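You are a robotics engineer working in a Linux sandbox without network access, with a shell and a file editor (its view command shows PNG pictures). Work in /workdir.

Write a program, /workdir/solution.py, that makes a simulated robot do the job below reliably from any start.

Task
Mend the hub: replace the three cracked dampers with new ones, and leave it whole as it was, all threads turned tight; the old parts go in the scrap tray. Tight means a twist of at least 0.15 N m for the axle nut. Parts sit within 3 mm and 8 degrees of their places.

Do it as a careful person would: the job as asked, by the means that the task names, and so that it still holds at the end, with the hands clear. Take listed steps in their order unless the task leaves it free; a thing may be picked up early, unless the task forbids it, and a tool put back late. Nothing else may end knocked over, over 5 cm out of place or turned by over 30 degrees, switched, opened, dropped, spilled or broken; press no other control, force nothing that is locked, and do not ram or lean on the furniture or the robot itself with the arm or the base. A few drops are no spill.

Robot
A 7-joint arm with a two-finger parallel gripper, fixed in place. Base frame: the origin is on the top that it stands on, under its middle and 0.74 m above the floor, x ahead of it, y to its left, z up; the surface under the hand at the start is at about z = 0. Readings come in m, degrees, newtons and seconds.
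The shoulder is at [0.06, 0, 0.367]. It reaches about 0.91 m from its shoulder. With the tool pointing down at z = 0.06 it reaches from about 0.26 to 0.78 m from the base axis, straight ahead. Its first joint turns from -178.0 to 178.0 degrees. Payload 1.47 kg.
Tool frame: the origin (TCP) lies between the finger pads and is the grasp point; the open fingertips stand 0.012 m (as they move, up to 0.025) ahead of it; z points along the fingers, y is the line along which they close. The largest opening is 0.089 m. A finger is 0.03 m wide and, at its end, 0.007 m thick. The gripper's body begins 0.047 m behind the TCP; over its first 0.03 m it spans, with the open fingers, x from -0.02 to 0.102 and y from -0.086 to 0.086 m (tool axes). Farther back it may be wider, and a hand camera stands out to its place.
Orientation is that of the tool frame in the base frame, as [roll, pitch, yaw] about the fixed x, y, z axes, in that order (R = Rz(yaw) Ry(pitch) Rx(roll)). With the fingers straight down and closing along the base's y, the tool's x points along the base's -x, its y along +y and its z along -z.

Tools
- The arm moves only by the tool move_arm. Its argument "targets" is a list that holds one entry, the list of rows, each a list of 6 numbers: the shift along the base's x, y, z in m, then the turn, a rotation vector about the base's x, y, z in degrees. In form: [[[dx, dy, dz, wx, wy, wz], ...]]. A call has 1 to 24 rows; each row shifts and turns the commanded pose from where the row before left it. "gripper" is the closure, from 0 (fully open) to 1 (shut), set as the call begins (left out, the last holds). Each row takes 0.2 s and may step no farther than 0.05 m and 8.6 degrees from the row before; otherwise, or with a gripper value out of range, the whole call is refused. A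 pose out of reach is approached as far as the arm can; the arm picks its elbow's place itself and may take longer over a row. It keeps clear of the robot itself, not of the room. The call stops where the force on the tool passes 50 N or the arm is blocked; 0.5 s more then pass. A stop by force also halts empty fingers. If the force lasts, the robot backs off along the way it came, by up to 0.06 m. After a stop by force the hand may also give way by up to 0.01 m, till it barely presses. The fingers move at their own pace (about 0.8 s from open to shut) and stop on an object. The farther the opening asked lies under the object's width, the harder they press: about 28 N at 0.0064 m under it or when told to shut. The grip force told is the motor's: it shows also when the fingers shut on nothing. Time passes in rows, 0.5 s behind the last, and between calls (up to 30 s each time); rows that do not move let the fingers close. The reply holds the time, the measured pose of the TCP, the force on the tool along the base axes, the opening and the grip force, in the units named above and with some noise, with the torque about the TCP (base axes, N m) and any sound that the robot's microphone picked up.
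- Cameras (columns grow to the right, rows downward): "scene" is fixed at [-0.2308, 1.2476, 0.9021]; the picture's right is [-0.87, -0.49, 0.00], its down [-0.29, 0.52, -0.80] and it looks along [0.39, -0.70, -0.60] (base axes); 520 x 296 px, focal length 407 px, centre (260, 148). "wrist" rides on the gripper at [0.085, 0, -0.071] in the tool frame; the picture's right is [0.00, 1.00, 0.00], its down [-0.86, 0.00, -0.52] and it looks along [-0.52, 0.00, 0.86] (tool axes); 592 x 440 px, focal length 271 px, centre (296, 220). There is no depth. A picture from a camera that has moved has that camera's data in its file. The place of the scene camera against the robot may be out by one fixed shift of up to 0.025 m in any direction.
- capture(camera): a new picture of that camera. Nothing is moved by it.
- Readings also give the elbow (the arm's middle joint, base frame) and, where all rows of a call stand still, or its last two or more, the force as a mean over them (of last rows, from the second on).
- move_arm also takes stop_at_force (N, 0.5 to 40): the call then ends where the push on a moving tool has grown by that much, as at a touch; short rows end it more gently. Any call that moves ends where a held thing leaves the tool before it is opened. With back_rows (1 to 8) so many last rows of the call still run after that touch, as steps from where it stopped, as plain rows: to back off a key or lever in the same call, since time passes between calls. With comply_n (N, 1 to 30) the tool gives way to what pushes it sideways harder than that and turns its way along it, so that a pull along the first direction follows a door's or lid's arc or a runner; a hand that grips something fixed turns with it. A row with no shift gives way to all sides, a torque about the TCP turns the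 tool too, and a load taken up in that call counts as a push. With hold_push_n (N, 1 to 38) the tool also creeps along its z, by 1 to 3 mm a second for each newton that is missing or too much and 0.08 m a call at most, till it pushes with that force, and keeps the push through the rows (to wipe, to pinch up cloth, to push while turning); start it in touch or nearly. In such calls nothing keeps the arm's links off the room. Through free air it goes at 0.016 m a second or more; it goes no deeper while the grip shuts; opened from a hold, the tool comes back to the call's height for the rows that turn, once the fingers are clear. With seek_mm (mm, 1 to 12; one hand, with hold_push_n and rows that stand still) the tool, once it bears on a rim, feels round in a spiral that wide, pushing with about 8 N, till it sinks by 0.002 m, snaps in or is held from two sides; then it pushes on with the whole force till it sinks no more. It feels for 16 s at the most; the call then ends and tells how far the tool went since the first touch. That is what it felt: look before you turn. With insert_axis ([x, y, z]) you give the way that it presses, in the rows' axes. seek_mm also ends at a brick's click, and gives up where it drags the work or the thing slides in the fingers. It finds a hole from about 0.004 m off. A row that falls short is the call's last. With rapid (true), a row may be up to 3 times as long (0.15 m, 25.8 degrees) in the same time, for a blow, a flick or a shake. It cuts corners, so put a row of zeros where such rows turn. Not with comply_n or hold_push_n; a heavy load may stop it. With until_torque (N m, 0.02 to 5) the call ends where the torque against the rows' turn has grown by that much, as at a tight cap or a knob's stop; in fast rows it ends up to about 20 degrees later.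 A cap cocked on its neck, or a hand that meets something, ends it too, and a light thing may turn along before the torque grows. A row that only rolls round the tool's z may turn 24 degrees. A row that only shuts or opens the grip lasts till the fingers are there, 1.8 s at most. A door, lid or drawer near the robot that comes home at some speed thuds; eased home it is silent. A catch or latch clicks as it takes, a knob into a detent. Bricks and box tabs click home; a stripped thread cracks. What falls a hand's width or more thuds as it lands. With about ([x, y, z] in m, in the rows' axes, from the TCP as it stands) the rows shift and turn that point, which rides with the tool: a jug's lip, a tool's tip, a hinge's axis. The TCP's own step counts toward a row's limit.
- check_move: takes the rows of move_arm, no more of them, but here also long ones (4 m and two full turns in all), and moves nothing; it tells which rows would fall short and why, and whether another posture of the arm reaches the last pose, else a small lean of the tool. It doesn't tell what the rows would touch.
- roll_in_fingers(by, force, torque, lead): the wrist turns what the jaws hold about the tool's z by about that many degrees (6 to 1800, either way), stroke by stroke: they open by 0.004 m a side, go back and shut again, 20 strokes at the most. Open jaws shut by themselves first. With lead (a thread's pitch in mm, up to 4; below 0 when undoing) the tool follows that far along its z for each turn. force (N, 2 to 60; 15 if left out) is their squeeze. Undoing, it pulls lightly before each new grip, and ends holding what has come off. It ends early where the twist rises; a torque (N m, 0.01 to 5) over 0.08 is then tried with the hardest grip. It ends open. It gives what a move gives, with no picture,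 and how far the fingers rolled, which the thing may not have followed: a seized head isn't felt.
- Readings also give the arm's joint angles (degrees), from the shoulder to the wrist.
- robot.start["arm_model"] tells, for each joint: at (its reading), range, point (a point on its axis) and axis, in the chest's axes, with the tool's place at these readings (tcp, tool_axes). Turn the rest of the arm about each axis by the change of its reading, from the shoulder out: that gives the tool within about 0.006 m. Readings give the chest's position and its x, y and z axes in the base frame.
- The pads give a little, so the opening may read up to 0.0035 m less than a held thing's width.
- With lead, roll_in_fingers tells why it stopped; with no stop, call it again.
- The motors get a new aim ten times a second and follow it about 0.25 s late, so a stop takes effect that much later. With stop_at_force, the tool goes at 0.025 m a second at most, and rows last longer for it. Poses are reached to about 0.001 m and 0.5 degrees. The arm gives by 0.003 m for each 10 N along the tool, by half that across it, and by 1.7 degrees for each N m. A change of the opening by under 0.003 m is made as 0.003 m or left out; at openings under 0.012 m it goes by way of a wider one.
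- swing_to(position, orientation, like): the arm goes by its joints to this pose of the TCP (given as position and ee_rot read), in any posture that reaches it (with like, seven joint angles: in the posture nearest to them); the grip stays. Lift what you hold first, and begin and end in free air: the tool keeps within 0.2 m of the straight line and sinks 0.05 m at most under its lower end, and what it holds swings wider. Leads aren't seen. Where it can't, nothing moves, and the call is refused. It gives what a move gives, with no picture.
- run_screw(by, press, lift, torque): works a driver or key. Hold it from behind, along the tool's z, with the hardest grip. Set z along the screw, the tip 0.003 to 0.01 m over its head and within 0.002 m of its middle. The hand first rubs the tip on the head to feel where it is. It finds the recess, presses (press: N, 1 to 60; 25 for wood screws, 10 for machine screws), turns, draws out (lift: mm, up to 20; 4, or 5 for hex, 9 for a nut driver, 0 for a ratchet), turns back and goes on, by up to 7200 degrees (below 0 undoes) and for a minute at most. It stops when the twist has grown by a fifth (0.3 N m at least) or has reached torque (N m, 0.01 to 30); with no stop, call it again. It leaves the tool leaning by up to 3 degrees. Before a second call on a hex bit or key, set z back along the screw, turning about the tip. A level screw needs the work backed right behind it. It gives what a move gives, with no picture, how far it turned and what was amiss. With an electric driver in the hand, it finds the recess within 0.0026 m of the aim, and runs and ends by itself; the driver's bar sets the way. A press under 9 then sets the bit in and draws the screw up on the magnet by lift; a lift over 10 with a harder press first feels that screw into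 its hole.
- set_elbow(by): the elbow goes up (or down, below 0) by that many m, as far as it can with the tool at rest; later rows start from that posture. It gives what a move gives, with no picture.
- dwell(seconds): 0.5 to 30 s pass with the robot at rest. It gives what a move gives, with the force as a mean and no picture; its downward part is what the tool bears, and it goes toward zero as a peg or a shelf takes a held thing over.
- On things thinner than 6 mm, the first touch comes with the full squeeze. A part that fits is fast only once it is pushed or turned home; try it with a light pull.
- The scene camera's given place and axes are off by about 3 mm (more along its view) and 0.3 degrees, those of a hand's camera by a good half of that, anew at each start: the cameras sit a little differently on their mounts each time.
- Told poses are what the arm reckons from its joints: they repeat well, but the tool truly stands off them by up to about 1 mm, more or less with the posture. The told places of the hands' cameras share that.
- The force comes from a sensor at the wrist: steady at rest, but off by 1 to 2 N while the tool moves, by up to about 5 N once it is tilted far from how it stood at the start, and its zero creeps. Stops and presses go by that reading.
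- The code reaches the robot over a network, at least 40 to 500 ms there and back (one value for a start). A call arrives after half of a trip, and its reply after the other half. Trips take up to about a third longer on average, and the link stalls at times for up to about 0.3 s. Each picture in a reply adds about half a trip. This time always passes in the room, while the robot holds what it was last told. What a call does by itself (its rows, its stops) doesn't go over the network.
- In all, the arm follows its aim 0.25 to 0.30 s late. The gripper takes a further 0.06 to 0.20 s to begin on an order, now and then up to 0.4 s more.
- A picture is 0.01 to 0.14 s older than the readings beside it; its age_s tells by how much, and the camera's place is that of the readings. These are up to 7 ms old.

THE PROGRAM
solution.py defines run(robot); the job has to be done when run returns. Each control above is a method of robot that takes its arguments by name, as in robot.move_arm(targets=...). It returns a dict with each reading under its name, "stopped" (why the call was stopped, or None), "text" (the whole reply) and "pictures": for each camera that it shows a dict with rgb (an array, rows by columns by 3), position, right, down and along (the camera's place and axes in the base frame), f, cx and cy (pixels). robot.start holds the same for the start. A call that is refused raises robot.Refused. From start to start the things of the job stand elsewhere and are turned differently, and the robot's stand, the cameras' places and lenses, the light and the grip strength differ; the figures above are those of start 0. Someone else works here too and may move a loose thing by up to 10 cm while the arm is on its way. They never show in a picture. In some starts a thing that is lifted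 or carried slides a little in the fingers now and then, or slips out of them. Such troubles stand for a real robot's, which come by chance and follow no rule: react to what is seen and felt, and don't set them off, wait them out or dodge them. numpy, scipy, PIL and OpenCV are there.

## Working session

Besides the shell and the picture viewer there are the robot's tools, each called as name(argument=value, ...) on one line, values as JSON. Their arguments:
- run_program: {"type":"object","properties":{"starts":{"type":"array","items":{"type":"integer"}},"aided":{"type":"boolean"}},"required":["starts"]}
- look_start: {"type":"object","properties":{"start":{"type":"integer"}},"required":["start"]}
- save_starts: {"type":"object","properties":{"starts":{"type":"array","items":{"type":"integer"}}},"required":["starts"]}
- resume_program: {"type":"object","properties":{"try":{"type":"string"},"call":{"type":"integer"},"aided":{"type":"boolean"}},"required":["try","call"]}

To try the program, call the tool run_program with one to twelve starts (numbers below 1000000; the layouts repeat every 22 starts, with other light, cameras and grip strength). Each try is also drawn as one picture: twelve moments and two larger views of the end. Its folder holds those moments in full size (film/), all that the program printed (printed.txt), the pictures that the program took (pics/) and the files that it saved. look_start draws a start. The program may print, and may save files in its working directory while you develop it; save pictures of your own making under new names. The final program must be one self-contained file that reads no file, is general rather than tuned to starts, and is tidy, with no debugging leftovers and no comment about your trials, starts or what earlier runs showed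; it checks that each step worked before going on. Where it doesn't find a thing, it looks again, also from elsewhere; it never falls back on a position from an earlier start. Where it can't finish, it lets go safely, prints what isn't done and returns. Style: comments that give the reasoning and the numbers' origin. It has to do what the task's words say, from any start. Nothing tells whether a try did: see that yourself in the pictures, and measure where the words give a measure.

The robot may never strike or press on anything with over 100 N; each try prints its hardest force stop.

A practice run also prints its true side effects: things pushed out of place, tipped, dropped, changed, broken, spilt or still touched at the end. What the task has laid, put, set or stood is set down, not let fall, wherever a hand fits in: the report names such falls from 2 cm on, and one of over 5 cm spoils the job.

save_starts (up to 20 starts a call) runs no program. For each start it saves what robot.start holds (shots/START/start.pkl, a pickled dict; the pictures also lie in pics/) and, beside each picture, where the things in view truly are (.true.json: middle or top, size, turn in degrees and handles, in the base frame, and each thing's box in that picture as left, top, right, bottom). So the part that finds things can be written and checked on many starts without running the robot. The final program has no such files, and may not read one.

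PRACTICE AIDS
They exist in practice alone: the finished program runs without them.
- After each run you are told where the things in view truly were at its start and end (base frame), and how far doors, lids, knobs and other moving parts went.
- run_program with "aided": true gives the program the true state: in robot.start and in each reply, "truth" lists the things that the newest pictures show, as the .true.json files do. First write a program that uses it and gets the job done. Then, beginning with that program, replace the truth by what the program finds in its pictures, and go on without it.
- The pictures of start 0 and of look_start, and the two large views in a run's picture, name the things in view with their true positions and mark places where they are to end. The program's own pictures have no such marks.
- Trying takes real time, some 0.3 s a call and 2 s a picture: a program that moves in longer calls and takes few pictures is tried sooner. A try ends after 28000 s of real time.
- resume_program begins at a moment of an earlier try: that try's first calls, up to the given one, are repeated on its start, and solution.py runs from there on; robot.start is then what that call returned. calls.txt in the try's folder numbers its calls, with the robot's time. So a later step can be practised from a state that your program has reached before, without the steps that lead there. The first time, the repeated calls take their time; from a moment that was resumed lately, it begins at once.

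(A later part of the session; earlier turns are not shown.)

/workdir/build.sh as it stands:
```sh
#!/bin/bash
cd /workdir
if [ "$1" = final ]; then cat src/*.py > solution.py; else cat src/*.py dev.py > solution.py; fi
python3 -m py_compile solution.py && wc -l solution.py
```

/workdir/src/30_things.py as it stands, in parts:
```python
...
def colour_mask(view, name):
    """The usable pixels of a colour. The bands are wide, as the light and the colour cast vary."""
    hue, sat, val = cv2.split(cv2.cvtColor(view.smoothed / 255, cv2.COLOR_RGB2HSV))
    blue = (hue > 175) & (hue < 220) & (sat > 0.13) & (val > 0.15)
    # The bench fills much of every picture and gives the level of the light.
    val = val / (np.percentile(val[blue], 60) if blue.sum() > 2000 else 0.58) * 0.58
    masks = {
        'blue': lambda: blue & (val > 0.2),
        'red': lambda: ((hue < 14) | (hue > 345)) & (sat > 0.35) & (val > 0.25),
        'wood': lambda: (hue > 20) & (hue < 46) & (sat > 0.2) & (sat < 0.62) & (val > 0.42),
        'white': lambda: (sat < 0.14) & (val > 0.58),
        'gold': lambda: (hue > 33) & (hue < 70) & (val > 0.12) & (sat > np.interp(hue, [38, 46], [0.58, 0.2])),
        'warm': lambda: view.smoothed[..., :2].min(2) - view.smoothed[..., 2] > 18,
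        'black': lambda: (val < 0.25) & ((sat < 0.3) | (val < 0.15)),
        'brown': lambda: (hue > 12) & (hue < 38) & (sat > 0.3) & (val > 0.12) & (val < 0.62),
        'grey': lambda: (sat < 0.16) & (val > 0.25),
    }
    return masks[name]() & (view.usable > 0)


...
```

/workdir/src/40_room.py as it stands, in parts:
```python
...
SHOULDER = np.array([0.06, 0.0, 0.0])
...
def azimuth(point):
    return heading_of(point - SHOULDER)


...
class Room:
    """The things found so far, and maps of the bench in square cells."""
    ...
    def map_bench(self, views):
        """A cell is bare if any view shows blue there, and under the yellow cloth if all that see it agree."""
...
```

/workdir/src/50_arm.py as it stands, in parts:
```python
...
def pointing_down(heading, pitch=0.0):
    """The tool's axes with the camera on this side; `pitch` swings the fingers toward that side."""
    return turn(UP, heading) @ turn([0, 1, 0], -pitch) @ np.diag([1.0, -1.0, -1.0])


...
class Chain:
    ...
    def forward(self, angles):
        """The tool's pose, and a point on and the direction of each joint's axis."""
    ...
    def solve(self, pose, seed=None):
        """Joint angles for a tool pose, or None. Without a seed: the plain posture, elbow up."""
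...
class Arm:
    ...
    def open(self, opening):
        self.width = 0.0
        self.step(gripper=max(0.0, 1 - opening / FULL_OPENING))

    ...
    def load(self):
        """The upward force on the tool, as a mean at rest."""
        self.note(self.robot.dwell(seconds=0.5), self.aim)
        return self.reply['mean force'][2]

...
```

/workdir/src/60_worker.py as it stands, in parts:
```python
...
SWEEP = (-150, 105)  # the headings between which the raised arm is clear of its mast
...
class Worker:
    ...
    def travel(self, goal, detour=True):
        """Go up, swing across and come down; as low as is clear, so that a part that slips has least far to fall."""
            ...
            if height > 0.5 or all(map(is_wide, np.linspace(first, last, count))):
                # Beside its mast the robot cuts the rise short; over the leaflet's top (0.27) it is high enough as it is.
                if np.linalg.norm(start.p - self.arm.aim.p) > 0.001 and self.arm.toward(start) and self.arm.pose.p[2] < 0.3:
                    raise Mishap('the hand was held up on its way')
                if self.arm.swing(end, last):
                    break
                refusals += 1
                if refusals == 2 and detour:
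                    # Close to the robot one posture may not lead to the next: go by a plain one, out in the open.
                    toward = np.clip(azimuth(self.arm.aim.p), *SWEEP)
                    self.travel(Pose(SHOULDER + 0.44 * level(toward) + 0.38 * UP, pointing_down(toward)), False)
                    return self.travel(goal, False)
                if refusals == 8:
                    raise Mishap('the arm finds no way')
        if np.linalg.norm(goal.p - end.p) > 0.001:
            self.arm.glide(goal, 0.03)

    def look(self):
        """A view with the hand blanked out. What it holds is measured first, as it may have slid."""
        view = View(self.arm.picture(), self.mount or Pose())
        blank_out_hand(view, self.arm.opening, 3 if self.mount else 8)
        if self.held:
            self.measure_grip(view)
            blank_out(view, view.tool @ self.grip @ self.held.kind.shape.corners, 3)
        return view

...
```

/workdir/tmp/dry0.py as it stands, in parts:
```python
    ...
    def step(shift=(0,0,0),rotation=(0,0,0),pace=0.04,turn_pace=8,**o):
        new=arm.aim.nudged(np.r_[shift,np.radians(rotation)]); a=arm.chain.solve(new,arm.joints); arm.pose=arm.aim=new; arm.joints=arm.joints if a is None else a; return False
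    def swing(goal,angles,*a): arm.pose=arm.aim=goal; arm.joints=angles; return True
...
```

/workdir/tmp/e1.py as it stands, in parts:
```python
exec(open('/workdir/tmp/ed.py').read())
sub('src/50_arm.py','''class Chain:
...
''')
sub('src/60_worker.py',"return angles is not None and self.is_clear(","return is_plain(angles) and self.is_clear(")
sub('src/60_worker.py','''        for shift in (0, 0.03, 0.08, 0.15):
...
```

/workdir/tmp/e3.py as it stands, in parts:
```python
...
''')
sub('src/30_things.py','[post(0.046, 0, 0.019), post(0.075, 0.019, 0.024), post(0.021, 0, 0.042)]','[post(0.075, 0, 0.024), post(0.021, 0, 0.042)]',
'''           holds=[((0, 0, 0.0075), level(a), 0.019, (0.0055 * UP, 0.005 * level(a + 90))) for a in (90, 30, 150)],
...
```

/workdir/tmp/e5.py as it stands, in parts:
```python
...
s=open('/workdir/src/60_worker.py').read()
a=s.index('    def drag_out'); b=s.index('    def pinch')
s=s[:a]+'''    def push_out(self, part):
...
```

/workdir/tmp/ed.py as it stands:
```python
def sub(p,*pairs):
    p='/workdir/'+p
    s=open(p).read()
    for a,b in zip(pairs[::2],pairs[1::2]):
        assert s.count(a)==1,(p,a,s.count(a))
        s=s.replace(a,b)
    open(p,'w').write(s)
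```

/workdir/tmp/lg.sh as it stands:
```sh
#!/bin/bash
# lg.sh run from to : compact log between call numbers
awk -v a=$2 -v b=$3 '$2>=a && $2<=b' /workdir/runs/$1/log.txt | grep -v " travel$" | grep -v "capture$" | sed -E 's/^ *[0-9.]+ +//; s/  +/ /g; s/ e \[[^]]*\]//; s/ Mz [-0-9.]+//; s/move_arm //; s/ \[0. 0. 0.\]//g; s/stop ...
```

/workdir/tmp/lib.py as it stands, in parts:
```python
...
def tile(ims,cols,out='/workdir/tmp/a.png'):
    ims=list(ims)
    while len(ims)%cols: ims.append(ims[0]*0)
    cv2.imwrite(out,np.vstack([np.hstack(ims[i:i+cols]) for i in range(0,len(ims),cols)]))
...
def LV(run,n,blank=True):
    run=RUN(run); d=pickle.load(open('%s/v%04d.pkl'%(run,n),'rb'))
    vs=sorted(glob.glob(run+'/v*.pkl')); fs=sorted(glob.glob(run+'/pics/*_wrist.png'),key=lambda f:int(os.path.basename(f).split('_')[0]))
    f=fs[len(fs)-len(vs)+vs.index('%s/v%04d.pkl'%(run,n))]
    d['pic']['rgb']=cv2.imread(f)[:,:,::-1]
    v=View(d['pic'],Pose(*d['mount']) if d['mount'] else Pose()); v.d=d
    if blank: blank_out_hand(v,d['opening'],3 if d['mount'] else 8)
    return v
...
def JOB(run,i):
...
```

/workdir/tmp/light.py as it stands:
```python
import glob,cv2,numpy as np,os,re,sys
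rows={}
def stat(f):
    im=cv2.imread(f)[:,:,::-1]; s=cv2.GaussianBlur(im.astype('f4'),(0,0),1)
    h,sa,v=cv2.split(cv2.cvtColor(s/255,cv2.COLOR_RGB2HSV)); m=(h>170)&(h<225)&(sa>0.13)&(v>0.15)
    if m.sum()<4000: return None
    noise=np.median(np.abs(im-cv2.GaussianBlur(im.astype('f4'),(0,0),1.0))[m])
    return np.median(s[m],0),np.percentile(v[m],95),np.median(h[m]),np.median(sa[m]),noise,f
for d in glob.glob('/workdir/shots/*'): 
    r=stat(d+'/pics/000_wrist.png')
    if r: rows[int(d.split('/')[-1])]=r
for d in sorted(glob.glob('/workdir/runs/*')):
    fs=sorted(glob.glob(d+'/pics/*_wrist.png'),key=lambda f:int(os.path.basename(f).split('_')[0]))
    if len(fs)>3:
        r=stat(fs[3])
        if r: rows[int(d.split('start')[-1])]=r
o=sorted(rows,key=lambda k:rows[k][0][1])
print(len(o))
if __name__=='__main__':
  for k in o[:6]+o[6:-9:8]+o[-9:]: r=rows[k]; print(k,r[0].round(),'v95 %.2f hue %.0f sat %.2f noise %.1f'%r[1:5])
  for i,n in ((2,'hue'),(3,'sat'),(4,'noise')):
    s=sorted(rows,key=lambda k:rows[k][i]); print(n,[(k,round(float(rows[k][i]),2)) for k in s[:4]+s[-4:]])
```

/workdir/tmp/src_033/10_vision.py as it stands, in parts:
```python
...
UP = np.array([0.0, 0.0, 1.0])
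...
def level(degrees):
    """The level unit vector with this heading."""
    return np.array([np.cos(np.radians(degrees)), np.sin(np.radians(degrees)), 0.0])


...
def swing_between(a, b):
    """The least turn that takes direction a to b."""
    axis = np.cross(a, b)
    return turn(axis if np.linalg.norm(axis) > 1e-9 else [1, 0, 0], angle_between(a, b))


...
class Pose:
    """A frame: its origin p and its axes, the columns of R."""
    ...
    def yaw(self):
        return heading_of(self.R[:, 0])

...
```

save_starts(starts=[1060,1061,1062,1063,1064,1065,1066,1067,1068,1069,1070,1071,1072,1073,1074,1075,1076,1077,1078,1079])

```text
shots/1060: start.pkl, pics/000_scene.true.json, pics/000_wrist.true.json
shots/1061: start.pkl, pics/000_scene.true.json, pics/000_wrist.true.json
shots/1062: start.pkl, pics/000_scene.true.json, pics/000_wrist.true.json
shots/1063: start.pkl, pics/000_scene.true.json, pics/000_wrist.true.json
shots/1064: start.pkl, pics/000_scene.true.json, pics/000_wrist.true.json
shots/1065: start.pkl, pics/000_scene.true.json, pics/000_wrist.true.json
shots/1066: start.pkl, pics/000_scene.true.json, pics/000_wrist.true.json
shots/1067: start.pkl, pics/000_scene.true.json, pics/000_wrist.true.json
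shots/1068: start.pkl, pics/000_scene.true.json, pics/000_wrist.true.json
shots/1069: start.pkl, pics/000_scene.true.json, pics/000_wrist.true.json
shots/1070: start.pkl, pics/000_scene.true.json, pics/000_wrist.true.json
shots/1071: start.pkl, pics/000_scene.true.json, pics/000_wrist.true.json
shots/1072: start.pkl, pics/000_scene.true.json, pics/000_wrist.true.json
shots/1073: start.pkl, pics/000_scene.true.json, pics/000_wrist.true.json
shots/1074: start.pkl, pics/000_scene.true.json, pics/000_wrist.true.json
shots/1075: start.pkl, pics/000_scene.true.json, pics/000_wrist.true.json
shots/1076: start.pkl, pics/000_scene.true.json, pics/000_wrist.true.json
shots/1077: start.pkl, pics/000_scene.true.json, pics/000_wrist.true.json
shots/1078: start.pkl, pics/000_scene.true.json, pics/000_wrist.true.json
shots/1079: start.pkl, pics/000_scene.true.json, pics/000_wrist.true.json
```

save_starts(starts=[1080,1081,1082,1083,1084,1085,1086,1087,1088,1089,1090,1091,1092,1093,1094,1095,1096,1097,1098,1099])

```text
shots/1080: start.pkl, pics/000_scene.true.json, pics/000_wrist.true.json
shots/1081: start.pkl, pics/000_scene.true.json, pics/000_wrist.true.json
shots/1082: start.pkl, pics/000_scene.true.json, pics/000_wrist.true.json
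shots/1083: start.pkl, pics/000_scene.true.json, pics/000_wrist.true.json
shots/1084: start.pkl, pics/000_scene.true.json, pics/000_wrist.true.json
shots/1085: start.pkl, pics/000_scene.true.json, pics/000_wrist.true.json
shots/1086: start.pkl, pics/000_scene.true.json, pics/000_wrist.true.json
shots/1087: start.pkl, pics/000_scene.true.json, pics/000_wrist.true.json
shots/1088: start.pkl, pics/000_scene.true.json, pics/000_wrist.true.json
shots/1089: start.pkl, pics/000_scene.true.json, pics/000_wrist.true.json
shots/1090: start.pkl, pics/000_scene.true.json, pics/000_wrist.true.json
shots/1091: start.pkl, pics/000_scene.true.json, pics/000_wrist.true.json
shots/1092: start.pkl, pics/000_scene.true.json, pics/000_wrist.true.json
shots/1093: start.pkl, pics/000_scene.true.json, pics/000_wrist.true.json
shots/1094: start.pkl, pics/000_scene.true.json, pics/000_wrist.true.json
shots/1095: start.pkl, pics/000_scene.true.json, pics/000_wrist.true.json
shots/1096: start.pkl, pics/000_scene.true.json, pics/000_wrist.true.json
shots/1097: start.pkl, pics/000_scene.true.json, pics/000_wrist.true.json
shots/1098: start.pkl, pics/000_scene.true.json, pics/000_wrist.true.json
shots/1099: start.pkl, pics/000_scene.true.json, pics/000_wrist.true.json
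```

```bash
cd /workdir; python3 tmp/light.py; python3 - <<'E'
import glob,cv2,numpy as np
for cam in ('wrist','scene'):
    m={int(d.split('/')[-1]):cv2.imread(d+'/pics/000_%s.png'%cam) for d in glob.glob('/workdir/shots/*')}
    o=sorted(m,key=lambda k:m[k].mean()); print(cam,[(k,int(m[k].mean())) for k in o[:6]+o[-8:]])
    if cam=='wrist':
        ims=[cv2.putText(cv2.resize(m[k],None,fx=.5,fy=.5,interpolation=cv2.INTER_AREA),str(k),(5,20),0,.7,(0,0,255),2) for k in o[:5]+o[-5:]]
        cv2.imwrite('/workdir/tmp/a.png',np.vstack([np.hstack(ims[:5]),np.hstack(ims[5:])]))
E
```

```text
157
33 [ 73.  96. 117.] v95 0.60 hue 207 sat 0.38 noise 0.5
0 [ 77.  98. 107.] v95 0.51 hue 199 sat 0.28 noise 0.6
1082 [ 72.  98. 118.] v95 0.99 hue 206 sat 0.38 noise 0.5
1010 [ 77.  99. 112.] v95 0.53 hue 201 sat 0.32 noise 0.6
53 [ 78. 101. 118.] v95 0.53 hue 205 sat 0.34 noise 0.9
1081 [ 74. 101. 117.] v95 0.96 hue 202 sat 0.36 noise 0.6
1096 [ 80. 102. 112.] v95 0.60 hue 199 sat 0.27 noise 0.7
1036 [ 85. 109. 118.] v95 0.56 hue 197 sat 0.28 noise 0.5
1077 [ 86. 114. 129.] v95 0.54 hue 201 sat 0.33 noise 1.1
1046 [ 91. 116. 133.] v95 0.55 hue 204 sat 0.32 noise 1.2
1076 [ 99. 119. 129.] v95 0.55 hue 200 sat 0.23 noise 0.4
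1029 [ 95. 120. 135.] v95 0.57 hue 202 sat 0.30 noise 1.3
1026 [ 94. 121. 131.] v95 0.61 hue 196 sat 0.27 noise 0.4
1085 [ 99. 123. 138.] v95 0.62 hue 203 sat 0.28 noise 0.7
1061 [ 96. 125. 146.] v95 0.62 hue 205 sat 0.34 noise 0.6
18 [ 99. 127. 141.] v95 0.64 hue 201 sat 0.30 noise 0.7
1052 [101. 129. 141.] v95 0.58 hue 198 sat 0.28 noise 0.5
1089 [106. 131. 136.] v95 0.59 hue 191 sat 0.21 noise 0.9
1069 [110. 132. 141.] v95 0.66 hue 197 sat 0.21 noise 0.4
12 [102. 134. 147.] v95 0.65 hue 198 sat 0.30 noise 0.8
1012 [ 99. 136. 161.] v95 0.69 hue 206 sat 0.39 noise 0.7
1066 [111. 138. 152.] v95 0.65 hue 200 sat 0.26 noise 0.6
1025 [108. 141. 159.] v95 0.69 hue 201 sat 0.32 noise 0.6
1042 [124. 149. 164.] v95 0.69 hue 201 sat 0.24 noise 0.8
1030 [122. 153. 166.] v95 0.70 hue 198 sat 0.26 noise 1.0
6 [121. 154. 180.] v95 0.80 hue 207 sat 0.34 noise 1.0
1038 [117. 154. 181.] v95 0.76 hue 206 sat 0.35 noise 0.5
8 [125. 155. 170.] v95 0.72 hue 200 sat 0.26 noise 0.8
1067 [124. 156. 164.] v95 0.71 hue 192 sat 0.25 noise 0.9
1088 [126. 159. 179.] v95 0.85 hue 202 sat 0.29 noise 0.5
1024 [128. 165. 192.] v95 0.83 hue 205 sat 0.33 noise 0.8
1020 [129. 165. 183.] v95 0.81 hue 200 sat 0.28 noise 1.1
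66 [183. 233. 255.] v95 1.00 hue 198 sat 0.28 noise 0.5
hue [(46, 187.42), (1050, 188.44), (56, 190.12), (1089, 191.02), (33, 207.29), (1009, 207.81), (1070, 208.04), (1063, 208.16)]
sat [(1001, 0.17), (1050, 0.17), (59, 0.18), (1099, 0.19), (1082, 0.38), (33, 0.38), (1012, 0.39), (1039, 0.41)]
noise [(1068, 0.4), (1058, 0.41), (23, 0.43), (1026, 0.43), (41, 1.36), (5, 1.37), (1043, 1.4), (1084, 1.47)]
wrist [(1062, 82), (1031, 89), (7, 90), (1050, 91), (1059, 92), (1022, 93), (1030, 139), (17, 140), (1067, 143), (1038, 143), (1020, 143), (1024, 144), (13, 145), (1008, 148)]
scene [(1074, 91), (1082, 101), (1033, 101), (1029, 104), (1021, 106), (1011, 107), (1024, 142), (1038, 142), (1095, 146), (1079, 148), (14, 149), (17, 150), (1053, 156), (1019, 157)]
```

View /workdir/tmp/a.png

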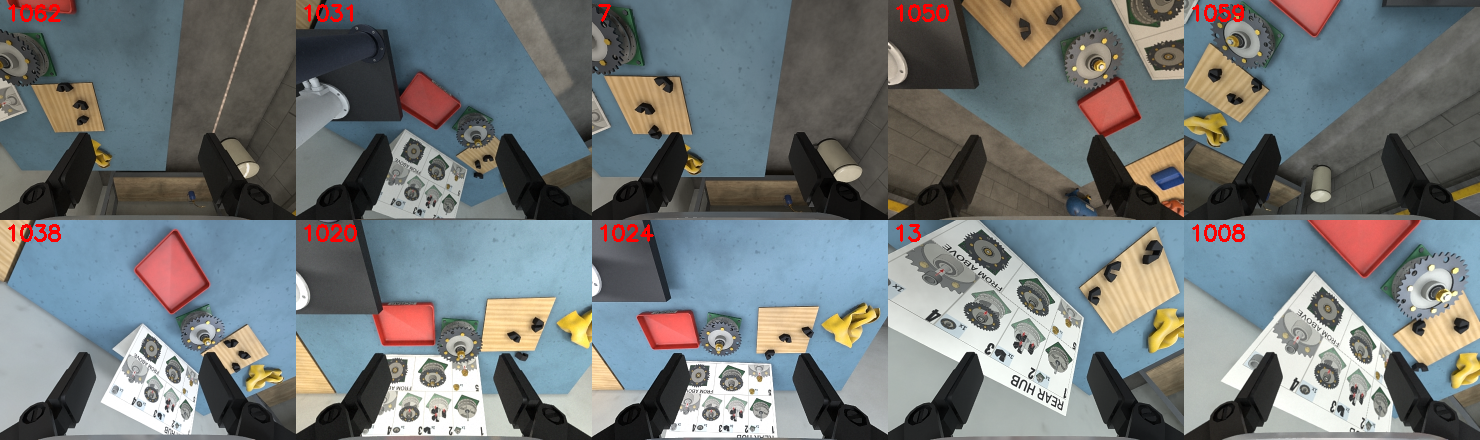

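```bash
cd /workdir && python3 - <<'E'
exec(open('/workdir/tmp/lib.py').read())
v=LV('037_start66',9); v2=LV('037_start66',11)
hsv=lambda v,x,y:(v.rgb[y,x].tolist(),cv2.cvtColor(v.smoothed/255,cv2.COLOR_RGB2HSV)[y,x].round(2).tolist())
for n,(x,y) in dict(board=(200,180),board2=(205,185),board3=(180,170),cloth=(140,110),cloth2=(150,80),nut=(301,226),bench=(100,200),leaf=(450,150),tray=(330,330)).items(): print(n,*hsv(v,x,y))
for n,(x,y) in dict(board=(370,170),board2=(375,170),board3=(380,170),cloth=(380,70),bench=(300,100),bench2=(480,60),bench3=(540,30)).items(): print(n,*hsv(v2,x,y))
E
```

```text
board [255, 255, 214] [60.15999984741211, 0.1599999964237213, 1.0]
board2 [255, 255, 207] [59.81999969482422, 0.1899999976158142, 1.0]
board3 [255, 255, 232] [59.650001525878906, 0.09000000357627869, 1.0]
cloth [255, 238, 118] [52.27000045776367, 0.5400000214576721, 1.0]
cloth2 [255, 254, 117] [59.529998779296875, 0.5400000214576721, 1.0]
nut [254, 254, 254] [213.42999267578125, 0.0, 1.0]
bench [185, 235, 255] [197.35000610351562, 0.2800000011920929, 1.0]
leaf [255, 255, 255] [252.1699981689453, 0.0, 1.0]
tray [255, 160, 161] [359.45001220703125, 0.3700000047683716, 1.0]
board [255, 255, 255] [70.73999786376953, 0.0, 1.0]
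board2 [255, 255, 234] [59.189998626708984, 0.07999999821186066, 1.0]
board3 [255, 255, 255] [42.20000076293945, 0.0, 1.0]
cloth [254, 254, 137] [59.93000030517578, 0.46000000834465027, 1.0]
bench [225, 255, 255] [179.50999450683594, 0.11999999731779099, 1.0]
bench2 [196, 255, 255] [179.97000122070312, 0.23000000417232513, 1.0]
bench3 [189, 250, 255] [184.07000732421875, 0.25999999046325684, 1.0]
```

```bash
cd /workdir && python3 - <<'E'
exec(open('/workdir/tmp/ed.py').read())
sub('src/30_things.py', """    blue = (hue > 175) & (hue < 220) & (sat > 0.13) & (val > 0.15)
""", """    # Where the picture is overexposed, colours fade toward cyan, yellow and white.
    burnt = val > 0.97
    pale = burnt & (sat < 0.3)
    blue = (hue > 172) & (hue < 220) & (sat > np.where(burnt, 0.04, 0.13)) & (val > 0.15)
""")
sub('src/30_things.py', """(hue > 20) & (hue < 46) & (sat > 0.2) & (sat < 0.62) & (val > 0.42),""",
 """(hue > 20) & np.where(pale, (hue < 66) & (sat > 0.02), (hue < 46) & (sat > 0.2) & (sat < 0.62) & (val > 0.42)),""")
sub('src/30_things.py', """lambda: (sat < 0.14) & (val > 0.58),""", """lambda: np.where(burnt, sat < 0.04, (sat < 0.14) & (val > 0.58)),""")
sub('src/30_things.py', """(sat > np.interp(hue, [38, 46], [0.58, 0.2])),""", """(sat > np.interp(hue, [38, 46], [0.58, 0.2])) & ~pale,""")
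sub('src/60_worker.py', """                    # Close to the robot one posture may not lead to the next: go by a plain one, out in the open.
                    toward = np.clip(azimuth(self.arm.aim.p), *SWEEP)
                    self.travel(Pose(SHOULDER + 0.44 * level(toward) + 0.38 * UP, pointing_down(toward)), False)
                    return self.travel(goal, False)
""", """                    self.unfold()
                    return self.travel(goal, False)
""")
sub('src/60_worker.py', """    def look(self):
""", """    def unfold(self):
        \"\"\"Close to the robot one posture may not lead to the next: go to a plain one, out in the open.

        The way there is begun by rows, which the robot follows even where it finds no swing.
        \"\"\"
        toward, R = np.clip(azimuth(self.arm.aim.p), *SWEEP), self.arm.aim.R
        place = SHOULDER + 0.44 * level(toward) + 0.38 * UP
        self.arm.step(max(place[2] - self.arm.aim.p[2], 0) * UP)
        if self.arm.pose.p[2] > 0.3:
            self.arm.toward(Pose(place, swing_between(R[:, 2], -UP) @ R))
        self.travel(Pose(place, pointing_down(toward)), False)

    def look(self):
""")
E
./build.sh; python3 - <<'E'
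exec(open('/workdir/tmp/lib.py').read())
for run,ns in (('037_start66',(3,5,7,9,11)),):
    vs=[LV(run,n) for n in ns]; hub=np.array([.362,.386,0]); room=Room(); room.map_bench(vs)
    for f in (find_tray,find_board,find_leaflet): p,s=f(vs,hub,0.45); print(p.p.round(3),p.yaw.round(1),round(s,2))
    ims=[]
    for v in vs[2:5]:
        im=np.zeros(v.rgb.shape,np.uint8)
        for n,c in dict(blue=(255,100,0),wood=(60,140,200),white=(255,255,255),gold=(0,255,255),red=(0,0,255),black=(90,90,90),brown=(0,60,120)).items(): im[colour_mask(v,n)]=c
        ims.append(im)
    tile(ims,3)
E
grep -n "STEP 15" runs/037_start60/log.txt; sed -n '298,306p' runs/037_start60/calls.txt | cut -c1-150
```

```text
2006 solution.py
[0.29  0.176 0.   ] 85.5 1.71
[0.29  0.611 0.   ] 0.0 1.57
[0.478 0.388 0.   ] -90.1 1.74
565: 515.8  265  #### STEP 15 put the sprocket back
298 609.7 s move_arm
299 612.4 s move_arm
300 614.5 s move_arm
301 616.7 s move_arm
302 617.4 s capture
303 619.9 s move_arm
304 621.8 s move_arm
305 630.2 s move_arm
306 639.7 s move_arm
```

View /workdir/tmp/a.png

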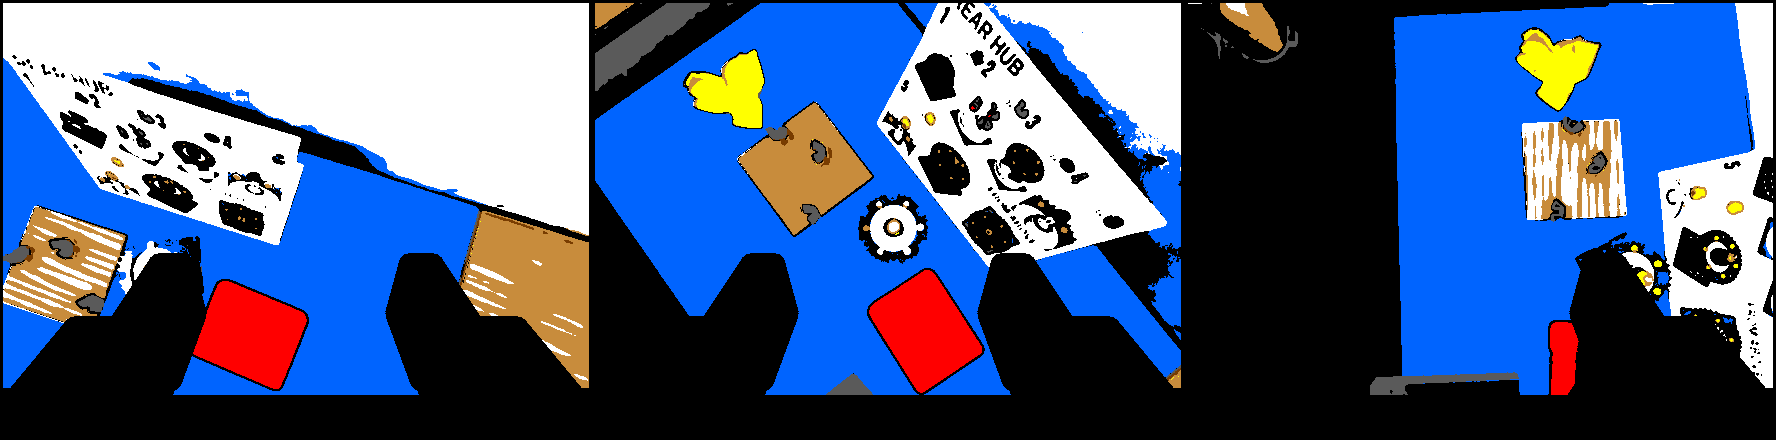

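```bash
cd /workdir && sed -i 's/np.where(burnt, 0.04, 0.13)/np.where(burnt, 0.09, 0.13)/' src/30_things.py && ./build.sh && cat > devcfg.py <<'E'
RESUME='/workdir/runs/037_start60/state15.pk'
def PREP(job):
    d=pickle.load(open('/workdir/runs/037_start60/v0302.pkl','rb'))
    job.held,job.grip=job.sprocket,Pose(*d['grip']); job.sprocket.known=False; job.arm.width=job.arm.opening
STOP_AFTER=15
E
```

```text
2006 solution.py
```

resume_program(try="037_start60", call=301, aided=true)

```text
start 60: the program ran to its end; ended at 1085 s after 714 calls; force stops 0; side effects: none; picture: runs/043_start60/film.png
truly, at the start (base frame, m): rear hub middle [0.072, 0.534, 0.066], turned 16.0 degrees; rear sprocket middle [0.072, 0.534, 0.077], turned 106.0 degrees; spacer collar middle [0.072, 0.534, 0.106], turned 16.0 degrees; new damper middle [-0.077, 0.307, 0.021], turned 91.0 degrees; new damper middle [-0.003, 0.353, 0.021], turned -82.0 degrees; new damper middle [-0.029, 0.433, 0.021], turned -132.0 degrees; axle nut middle [0.072, 0.534, 0.12], turned 16.0 degrees; hub scrap top [0.255, 0.653, 0.004], turned 39.0 degrees; scrap tray middle [0.255, 0.653, 0.018], turned 39.0 degrees; parts board middle [-0.053, 0.346, 0.005], turned 43.0 degrees
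truly, at the end (base frame, m): rear hub middle [0.072, 0.534, 0.066], turned 16.0 degrees; rear sprocket middle [0.217, 0.41, 0.021], turned -69.0 degrees; spacer collar middle [0.312, 0.523, 0.008], turned -15.0 degrees; new damper middle [0.062, 0.569, 0.058], turned 106.0 degrees; new damper middle [0.108, 0.526, 0.058], turned -15.0 degrees; new damper middle [0.046, 0.507, 0.058], turned -134.0 degrees; cracked damper middle [0.279, 0.674, 0.016], turned 102.0 degrees; cracked damper middle [0.257, 0.632, 0.016], turned -137.0 degrees; cracked damper middle [0.208, 0.618, 0.016], turned -134.0 degrees; hub scrap top [0.255, 0.654, 0.004], turned 39.0 degrees; scrap tray middle [0.255, 0.654, 0.018], turned 39.0 degrees; parts board middle [-0.053, 0.346, 0.005], turned 43.0 degrees; leaflet middle [-0.074, 0.701, 0.133], turned 43.0 degrees
STOPPED at step 15 put the sprocket back : the arm finds no way
#266 REF; 625s #269 seat: the arm finds no way; #270 REF; 638s #272 seat: the arm finds no way; #273 REF; 649s #275 seat: the arm finds no way; #276 REF; 661s #278 seat: the arm finds no way; #279 REF; 673s #281 seat: the arm finds no way; #282 REF; 684s #284 seat: the arm finds no way; #285 REF; 696s #287 seat: the arm finds no way; #288 REF; 708s #290 seat: the arm finds no way; #291 REF; 720s #293 seat: the arm finds no way; #294 REF; 732s #296 seat: the arm finds no way; #297 REF; 743s #299
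```

```bash
cd /workdir; tmp/lg.sh 043_start60 265 272 200 | head -24; grep -n "like\|joint" runs/043_start60/calls.txt | head -2; python3 - <<'E'
import pickle,gzip
st=pickle.load(gzip.open('/workdir/runs/037_start60/state15.pk')); print(st['start']['arm_model']['range'])
E
ls runs/043_start60/film
```

```text
265 #### STEP 15 put the sprocket back
265 fit_part sprocket
265 locate_part sprocket
265 take_for_seating sprocket
265 can_seat
265 = True
265 seat 0.131 0.058
266 . d=4x [ 0. 0. 140.7] -> [132.7 452.5 250.4] F[0.4, 0.1, -6.7] w 0.0416 ff 28.1 
266 REFUSED swing_to it found no way there; nothing [0.07 0.53 0.25] [ 180. -0. -104.] [ 79. 17. 11. 109. -4. 55. -165.]
266 REFUSED swing_to it found no way there; nothing [0.21 0.56 0.26] [-175. 35. -114.] [ 85. 12. -12. 127. -43. 10. -130.]
267 . d=1x [ 0. 0. 20.] -> [133. 452.7 269. ] F[0.7, 0.0, -6.7] w 0.0416 ff 27.3 
267 REFUSED swing_to it found no way there; nothing [0.07 0.53 0.27] [ 180. -0. -104.] [ 78. 16. 12. 107. -4. 58. -165.]
267 REFUSED swing_to it found no way there; nothing [0.22 0.57 0.29] [-175. 38. -116.] [ 84. 10. -11. 125. -47. 12. -126.]
268 . d=3x [ 0. 0. 110.] -> [133.4 453. 379. ] F[0.4, 0.2, -6.6] w 0.0416 ff 28.1 
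269 . d=6x [ -3. -18.9 0. ] [-42.8 -10.5 0. ] -> [129.8 434.2 380.2] F[0.2, -0.4, -6.0] w 0.0416 ff 28.1 
269 REFUSED swing_to it found no way there; nothing [0.13 0.43 0.38] [180. 0. 81.] [ 81. -7. 0. 116. -0. 71. -0.]
269 REFUSED swing_to it found no way there; nothing [0.12 0.68 0.57] [105. -9. 168.] [ 88. 8. -12. 97. -85. -4. 5.]
269 REFUSED swing_to it found no way there; nothing [0.13 0.43 0.38] [180. 0. 81.] [ 81. -7. 0. 116. -0. 71. -0.]
269 REFUSED swing_to it found no way there; nothing [0.12 0.68 0.57] [105. -9. 168.] [ 88. 8. -12. 97. -85. -4. 5.]
269 REFUSED swing_to it found no way there; nothing [0.13 0.43 0.38] [180. 0. 81.] [ 81. -7. 0. 116. -0. 71. -0.]
269 REFUSED swing_to it found no way there; nothing [0.12 0.68 0.57] [105. -9. 168.] [ 88. 8. -12. 97. -85. -4. 5.]
269 REFUSED swing_to it found no way there; nothing [0.13 0.43 0.38] [180. 0. 81.] [ 81. -7. 0. 116. -0. 71. -0.]
269 REFUSED swing_to it found no way there; nothing [0.12 0.68 0.57] [105. -9. 168.] [ 88. 8. -12. 97. -85. -4. 5.]
269 REFUSED swing_to it found no way there; nothing [0.13 0.43 0.38] [180. 0. 81.] [ 81. -7. 0. 116. -0. 71. -0.]
[[-175.0, 175.0], [-116.0, 118.0], [-175.0, 175.0], [-3.0, 181.0], [-175.0, 175.0], [-95.0, 178.0], [-175.0, 175.0]]
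00_0s.png
01_41s.png
02_98s.png
03_142s.png
04_199s.png
05_277s.png
06_345s.png
07_478s.png
08_669s.png
09_826s.png
10_966s.png
11_1085s.png
```

View /workdir/runs/043_start60/film.png

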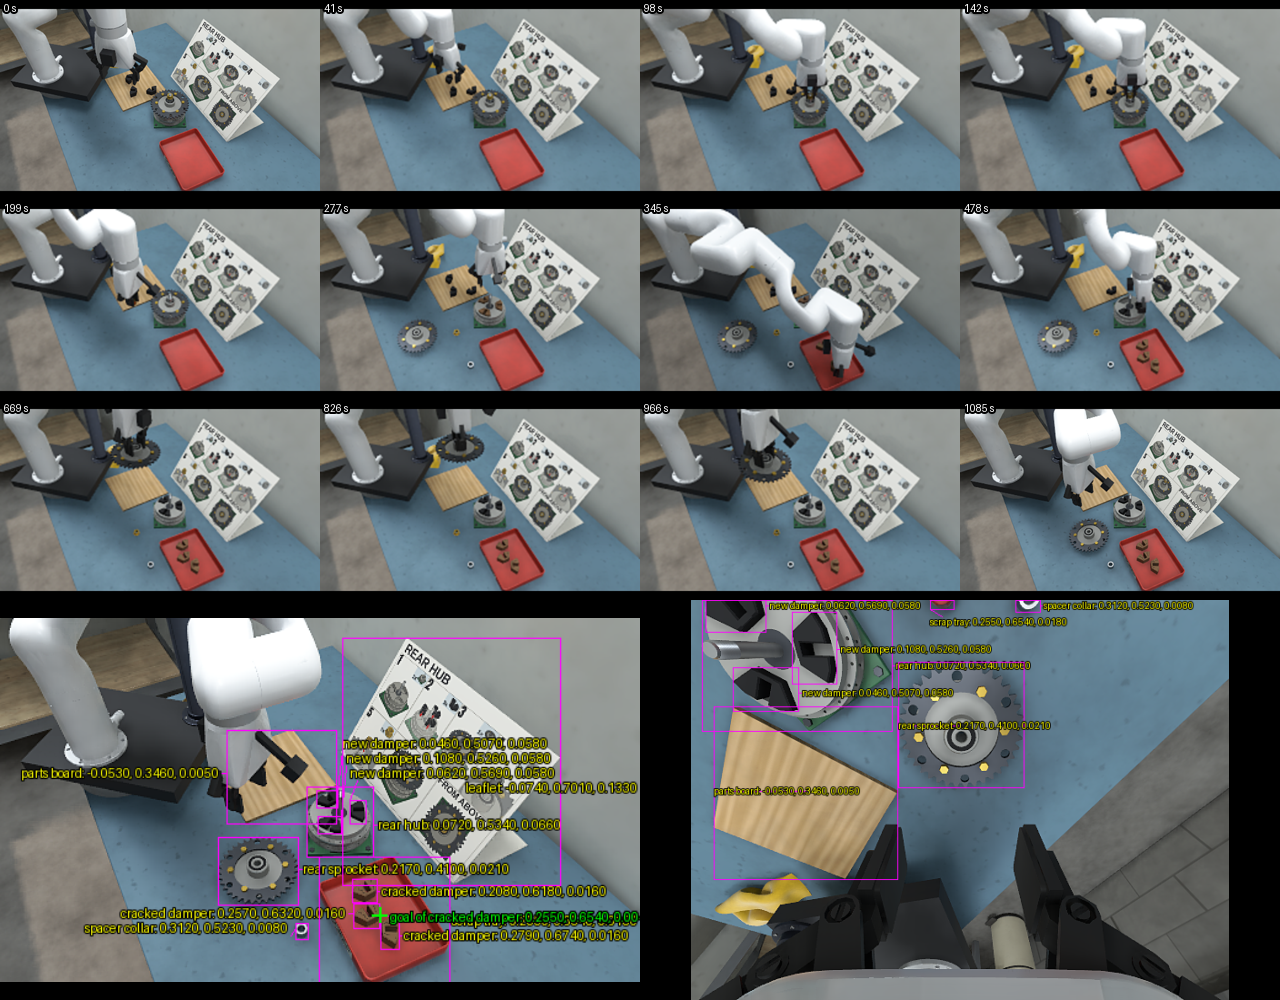

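```bash
cd /workdir && sed -n '304,308p' runs/043_start60/calls.txt; python3 - <<'E'
exec(open('/workdir/tmp/lib.py').read())
job=JOB('037_start60',15); c=job.arm.chain
def path(a,b):
    P=np.array([c.forward(q)[0].p for q in np.linspace(a,b,30)])
    d=P[-1]-P[0]; t=np.clip((P-P[0])@d/(d@d+1e-9),0,1); dev=np.linalg.norm(P-P[0]-t[:,None]*d,axis=1).max()
    print(P[0].round(3),P[-1].round(3),'dev %.3f sink %.3f'%(dev,min(P[0,2],P[-1,2])-P[:,2].min()))
q=np.array([92,19,-46,171,-59,-58,-135.]); 
lim=c.limits.copy(); c.limits=lim+[[-9],[9]]
R=c.forward(q)[0].R
for p in np.linspace(c.forward(q)[0].p,[.133,.4527,.074],10).tolist()+np.linspace([.133,.4527,.074],[.133,.4527,.25],10).tolist(): q=c.solve(Pose(p,R),q)
print(q.round())
a=np.array([79,17,11,109,-4,55,-165.]); h=np.array([85,12,-12,127,-43,10,-130.])
for s in (q,2*h-a): print(s.round()); path(s,a); path(s,h); path(h,a)
a=np.array([81,-7,0,116,0,71,0.]); h=np.array([88,8,-12,97,-85,-4,5.]); s=2*h-a; print(s); path(s,a); path(s,h); path(h,a)
E
grep -c REFUSED runs/0[23]*/log.txt | grep -v ":0"
```

```text
304 622.8 s move_arm
305 625.1 s move_arm
306 633.7 s move_arm
307 636.5 s move_arm
308 637.6 s move_arm
[ 91.   7. -35. 146. -80. -34. -97.]
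[ 91.   7. -35. 146. -80. -34. -97.]
[0.133 0.453 0.25 ] [0.069 0.531 0.248] dev 0.127 sink 0.004
[0.133 0.453 0.25 ] [0.211 0.562 0.259] dev 0.007 sink 0.000
[0.211 0.562 0.259] [0.069 0.531 0.248] dev 0.010 sink 0.003
[ 91.   7. -35. 145. -82. -35. -95.]
[0.131 0.456 0.254] [0.069 0.531 0.248] dev 0.129 sink 0.003
[0.131 0.456 0.254] [0.211 0.562 0.259] dev 0.005 sink 0.000
[0.211 0.562 0.259] [0.069 0.531 0.248] dev 0.010 sink 0.003
[  95.   23.  -24.   78. -170.  -79.   10.]
[0.143 0.433 0.39 ] [0.129 0.436 0.379] dev 0.314 sink 0.000
[0.143 0.433 0.39 ] [0.127 0.682 0.581] dev 0.103 sink 0.003
[0.127 0.682 0.581] [0.129 0.436 0.379] dev 0.106 sink 0.000
runs/020_start1/log.txt:144
runs/020_start10/log.txt:144
runs/020_start11/log.txt:144
runs/020_start3/log.txt:144
runs/020_start6/log.txt:144
runs/020_start9/log.txt:144
runs/026_start33/log.txt:90
runs/033_start51/log.txt:1
runs/033_start52/log.txt:1
runs/033_start54/log.txt:1
runs/033_start55/log.txt:225
runs/037_start50/log.txt:1
runs/037_start60/log.txt:430
```

```bash
cd /workdir && for r in 043_start60 037_start60; do awk '$2>=303 || FILENAME~/043/' runs/$r/log.txt | grep -B3 -A1 "\. swing_to" | cut -c1-200 | head -14; echo; done; for r in 037_start50 033_start51 033_start52 033_start54; do grep -B3 -A2 REFUSED runs/$r/log.txt | grep "swing_to" | sed -E 's/  +/ /g' | cut -c1-170; echo; done; grep -m3 -B12 REFUSED runs/033_start55/log.txt | grep "swing_to\|move_arm" | sed -E 's/  +/ /g' | cut -c1-170 | head
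```

```text
 797.6  312    . move_arm gripper=1.0 d=1x [0. 0. 0.] [0. 0. 0.] -> [130.  433.9 379.8] e [ 0.2 -0.5 -0.2] F [0.35, -0.22, -6.09] Mz 0.01 w 0.0416 ff 28.3 
 797.6  312  set_down
 797.6  312    REFUSED swing_to it found no way there; nothing [0.23 0.31 0.12] [180.  -0.  61.] [ 61.   5.  -0. 153.  -0.  23.   0.]
 801.0  313    . swing_to dq=3 q=[76, 14, -8, 112, -94, -27, 13] -> [118.8 610.9 378.7] e [ 0.3  0.2 -1.3] F [1.0, 0.3, -7.2] Mz 0.13 w 0.0416 ff 27.5 
 801.0  313    REFUSED swing_to it found no way there; nothing [0.23 0.31 0.12] [180.  -0.  61.] [ 61.   5.  -0. 153.  -0.  23.   0.]
--
 815.6  316    . move_arm gripper=1.0 d=1x [0. 0. 0.] [0. 0. 0.] -> [101.8 438.2 380.1] e [-0.2  0.2  0.1] F [0.21, -0.1, -6.0] Mz 0.01 w 0.0416 ff 27.5 
 815.6  316  set_down
 815.6  316    REFUSED swing_to it found no way there; nothing [0.23 0.31 0.12] [180.  -0.  61.] [ 61.   5.  -0. 153.  -0.  23.   0.]
 818.9  317    . swing_to dq=0 q=[83, 15, -17, 112, -92, -28, 55] -> [120.8 616.  378.9] e [ 0.7 -0.1 -1.1] F [1.4, 0.6, -7.1] Mz 0.1 w 0.0416 ff 27.5 
 818.9  317    REFUSED swing_to it found no way there; nothing [0.23 0.31 0.12] [180.  -0.  61.] [ 61.   5.  -0. 153.  -0.  23.   0.]
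--
 833.5  320    . move_arm gripper=1.0 d=1x [0. 0. 0.] [0. 0. 0.] -> [102.8 437.9 380. ] e [ 0.1 -0.1  0. ] F [0.3, 0.0, -6.04] Mz 0.01 w 0.0416 ff 26.6 
 833.5  320  set_down

 818.4  325    REFUSED swing_to it found no way there; nothing [0.27 0.52 0.38] [140.   8. 147.] [ 86.  -5. -16. 128. -40.  23. -49.]
 818.4  325    REFUSED swing_to it found no way there; nothing [0.13 0.43 0.38] [180.   0.  81.] [ 81.  -7.   0. 116.  -0.  71.  -0.]
 818.4  325    REFUSED swing_to it found no way there; nothing [0.27 0.52 0.38] [140.   8. 147.] [ 86.  -5. -16. 128. -40.  23. -49.]
 826.5  326    . swing_to dq=0 q=[81, -7, 0, 116, 0, 71, 0] -> [130.3 434.8 380.1] e [0.2 0.4 0.1] F [0.3, -0.3, -6.0] Mz 0.0 w 0.0416 ff 27.0 
 829.3  327    . swing_to dq=0 q=[58, 12, 0, 143, 0, 25, 0] -> [279.7 339.2 121.1] e [-0.1 -0.6  0.2] F [0.3, 0.1, -6.0] Mz 0.01 w 0.0416 ff 27.6 
 830.3  328    . move_arm d=1x [  0.   0. -10.] [0. 0. 0.] -> [279.  340.1 110.9] e [-0.8  0.3 -0. ] F [0.3, -0.1, -5.9] Mz 0.01 w 0.0416 ff 27.8 

 348.3 194 REFUSED swing_to it found no way there; nothing [ 0.14 -0.29 0.15] [-179. -62. -140.] [ -2. 12. -34. 158. -69. 60. 165.]
 350.9 195 . swing_to dq=0 q=[-22, 10, -19, 137, -36, 62, 73] -> [ 230.5 -306.2 174.7] e [-0.6 0. -0.3] F [-0.6, -0.1, -0.5] Mz 0.0 w 0.0524 ff 26.8 
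 353.5 196 . swing_to dq=1 q=[-3, 11, -33, 158, -70, 60, 165] -> [ 136.4 -287.6 150. ] e [ 0. -0.1 -0. ] F [-0.3, -0.1, -0.3] Mz 0.01 w 0.0524 ff 27.1 

 440.1 219 REFUSED swing_to it found no way there; nothing moved {'position': [0.21306977312605951, -0.2969650458997874, 0.10387348830876424], 'orientation': [180.0, -49.
 442.8 220 . swing_to dq=13 q=[-45, 3, -17, 145, 51, 54, -75] -> [ 323.6 -244.3 179.4] e [-0.3 -0.2 0.5] F [1.4, 0.3, 0.0] Mz 0.06 w 0.0517 ff 27.7 
 445.7 221 . swing_to dq=0 q=[-25, 13, -52, 165, 126, 54, -165] -> [ 213.1 -297.1 103.8] e [ 0. -0.1 -0.1] F [0.4, 0.3, 0.1] Mz -0.06 w 0.0517 ff 27.0 

 465.1 283 REFUSED swing_to it found no way there; nothing moved {'position': [-0.04405490692943949, 0.4984046992283842, 0.13], 'orientation': [-179.99999999999997, -59.9
 468.3 284 . swing_to dq=2 q=[83, 25, 11, 127, 68, 40, -42] -> [-82.7 471.9 130.1] e [0.5 0.1 0.1] F [0.9, 0.4, -0.7] Mz 0.04 w 0.0517 ff 26.6 
 471.5 285 . swing_to dq=0 q=[80, 24, 11, 136, 127, 44, -165] -> [-43.9 498.1 129.9] e [ 0.2 -0.3 -0.1] F [0.9, 0.2, -0.7] Mz 0.11 w 0.0517 ff 26.8 

 394.6 221 REFUSED swing_to it found no way there; nothing moved {'position': [0.011249799518456158, -0.37372590931776034, 0.15000000000000002], 'orientation': [-179.9999
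 397.4 222 . swing_to dq=7 q=[-93, 11, 11, 142, -61, 51, 64] -> [ -6.3 -381.8 149.5] e [ 0.1 0.1 -0.5] F [0.2, 0.1, -0.8] Mz 0.01 w 0.0519 ff 27.4 
 400.1 223 . swing_to dq=7 q=[-109, 6, 31, 162, -122, 56, 166] -> [ 11.7 -373.1 149.6] e [ 0.5 0.6 -0.4] F [-0.4, 0.4, -0.6] Mz 0.07 w 0.0519 ff 27.0 

 324.3 180 . move_arm gripper=0.22 d=1x [0. 0. 0.] [0. 0. 0.] -> [234.2 302.4 144.2] e [0.2 0.3 0.2] F [-0.32, 0.02, -0.48] Mz -0.01 w 0.0675 ff 0.1 
 325.9 181 . move_arm stop_at_force=4.0 d=5x [ 0. 0. -25.] [0. 0. 0.] -> [234.1 302. 118.8] e [ 0.1 -0.1 -0.2] F [-0.5, 0.1, -0.4] Mz -0.01 w 0.0675 ff 0.0 
 328.4 182 . move_arm stop_at_force=4.0 d=9x [ 0. 0. -35.] [0. 0. 0.] -> [233.7 302. 84.3] e [-0.3 -0.1 0.3] F [-0.4, 0.0, -0.6] Mz 0.0 w 0.0675 ff 0.1 
 330.3 183 . move_arm gripper=1.0 d=1x [0. 0. 0.] [0. 0. 0.] -> [233.8 301.9 84.8] e [-0.2 -0.2 0.8] F [-0.69, -0.53, 1.82] Mz -0.01 w 0.0518 ff 26.8 
 331.5 184 . move_arm d=3x [ 0. 0. 35.] [0. 0. 0.] -> [234.3 301.7 118.8] e [ 0.3 -0.4 -0.2] F [-0.4, 0.1, -1.0] Mz -0.01 w 0.0518 ff 27.1 
 334.6 186 . move_arm d=3x [ 0. 0. 111.] [0. 0. 0.] -> [233.8 302.1 230.2] e [-0.2 0. 0.2] F [-0.6, 0.2, -0.9] Mz -0.01 w 0.0518 ff 27.1 
 334.6 186 REFUSED swing_to it found no way there; nothing moved {'position': [0.19809664282810238, 0.17813465613119076, 0.23], 'orientation': [-179.79279857514675, -0.79
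 334.6 186 REFUSED swing_to it found no way there; nothing moved {'position': [0.26384205427244517, 0.11598294263716685, 0.23], 'orientation': [-165.55356375372313, 34.60
 334.6 186 REFUSED swing_to it found no way there; nothing moved {'position': [0.2314091613244233, 0.158540679463881, 0.23], 'orientation': [-146.12908734043597, -1.65289
```

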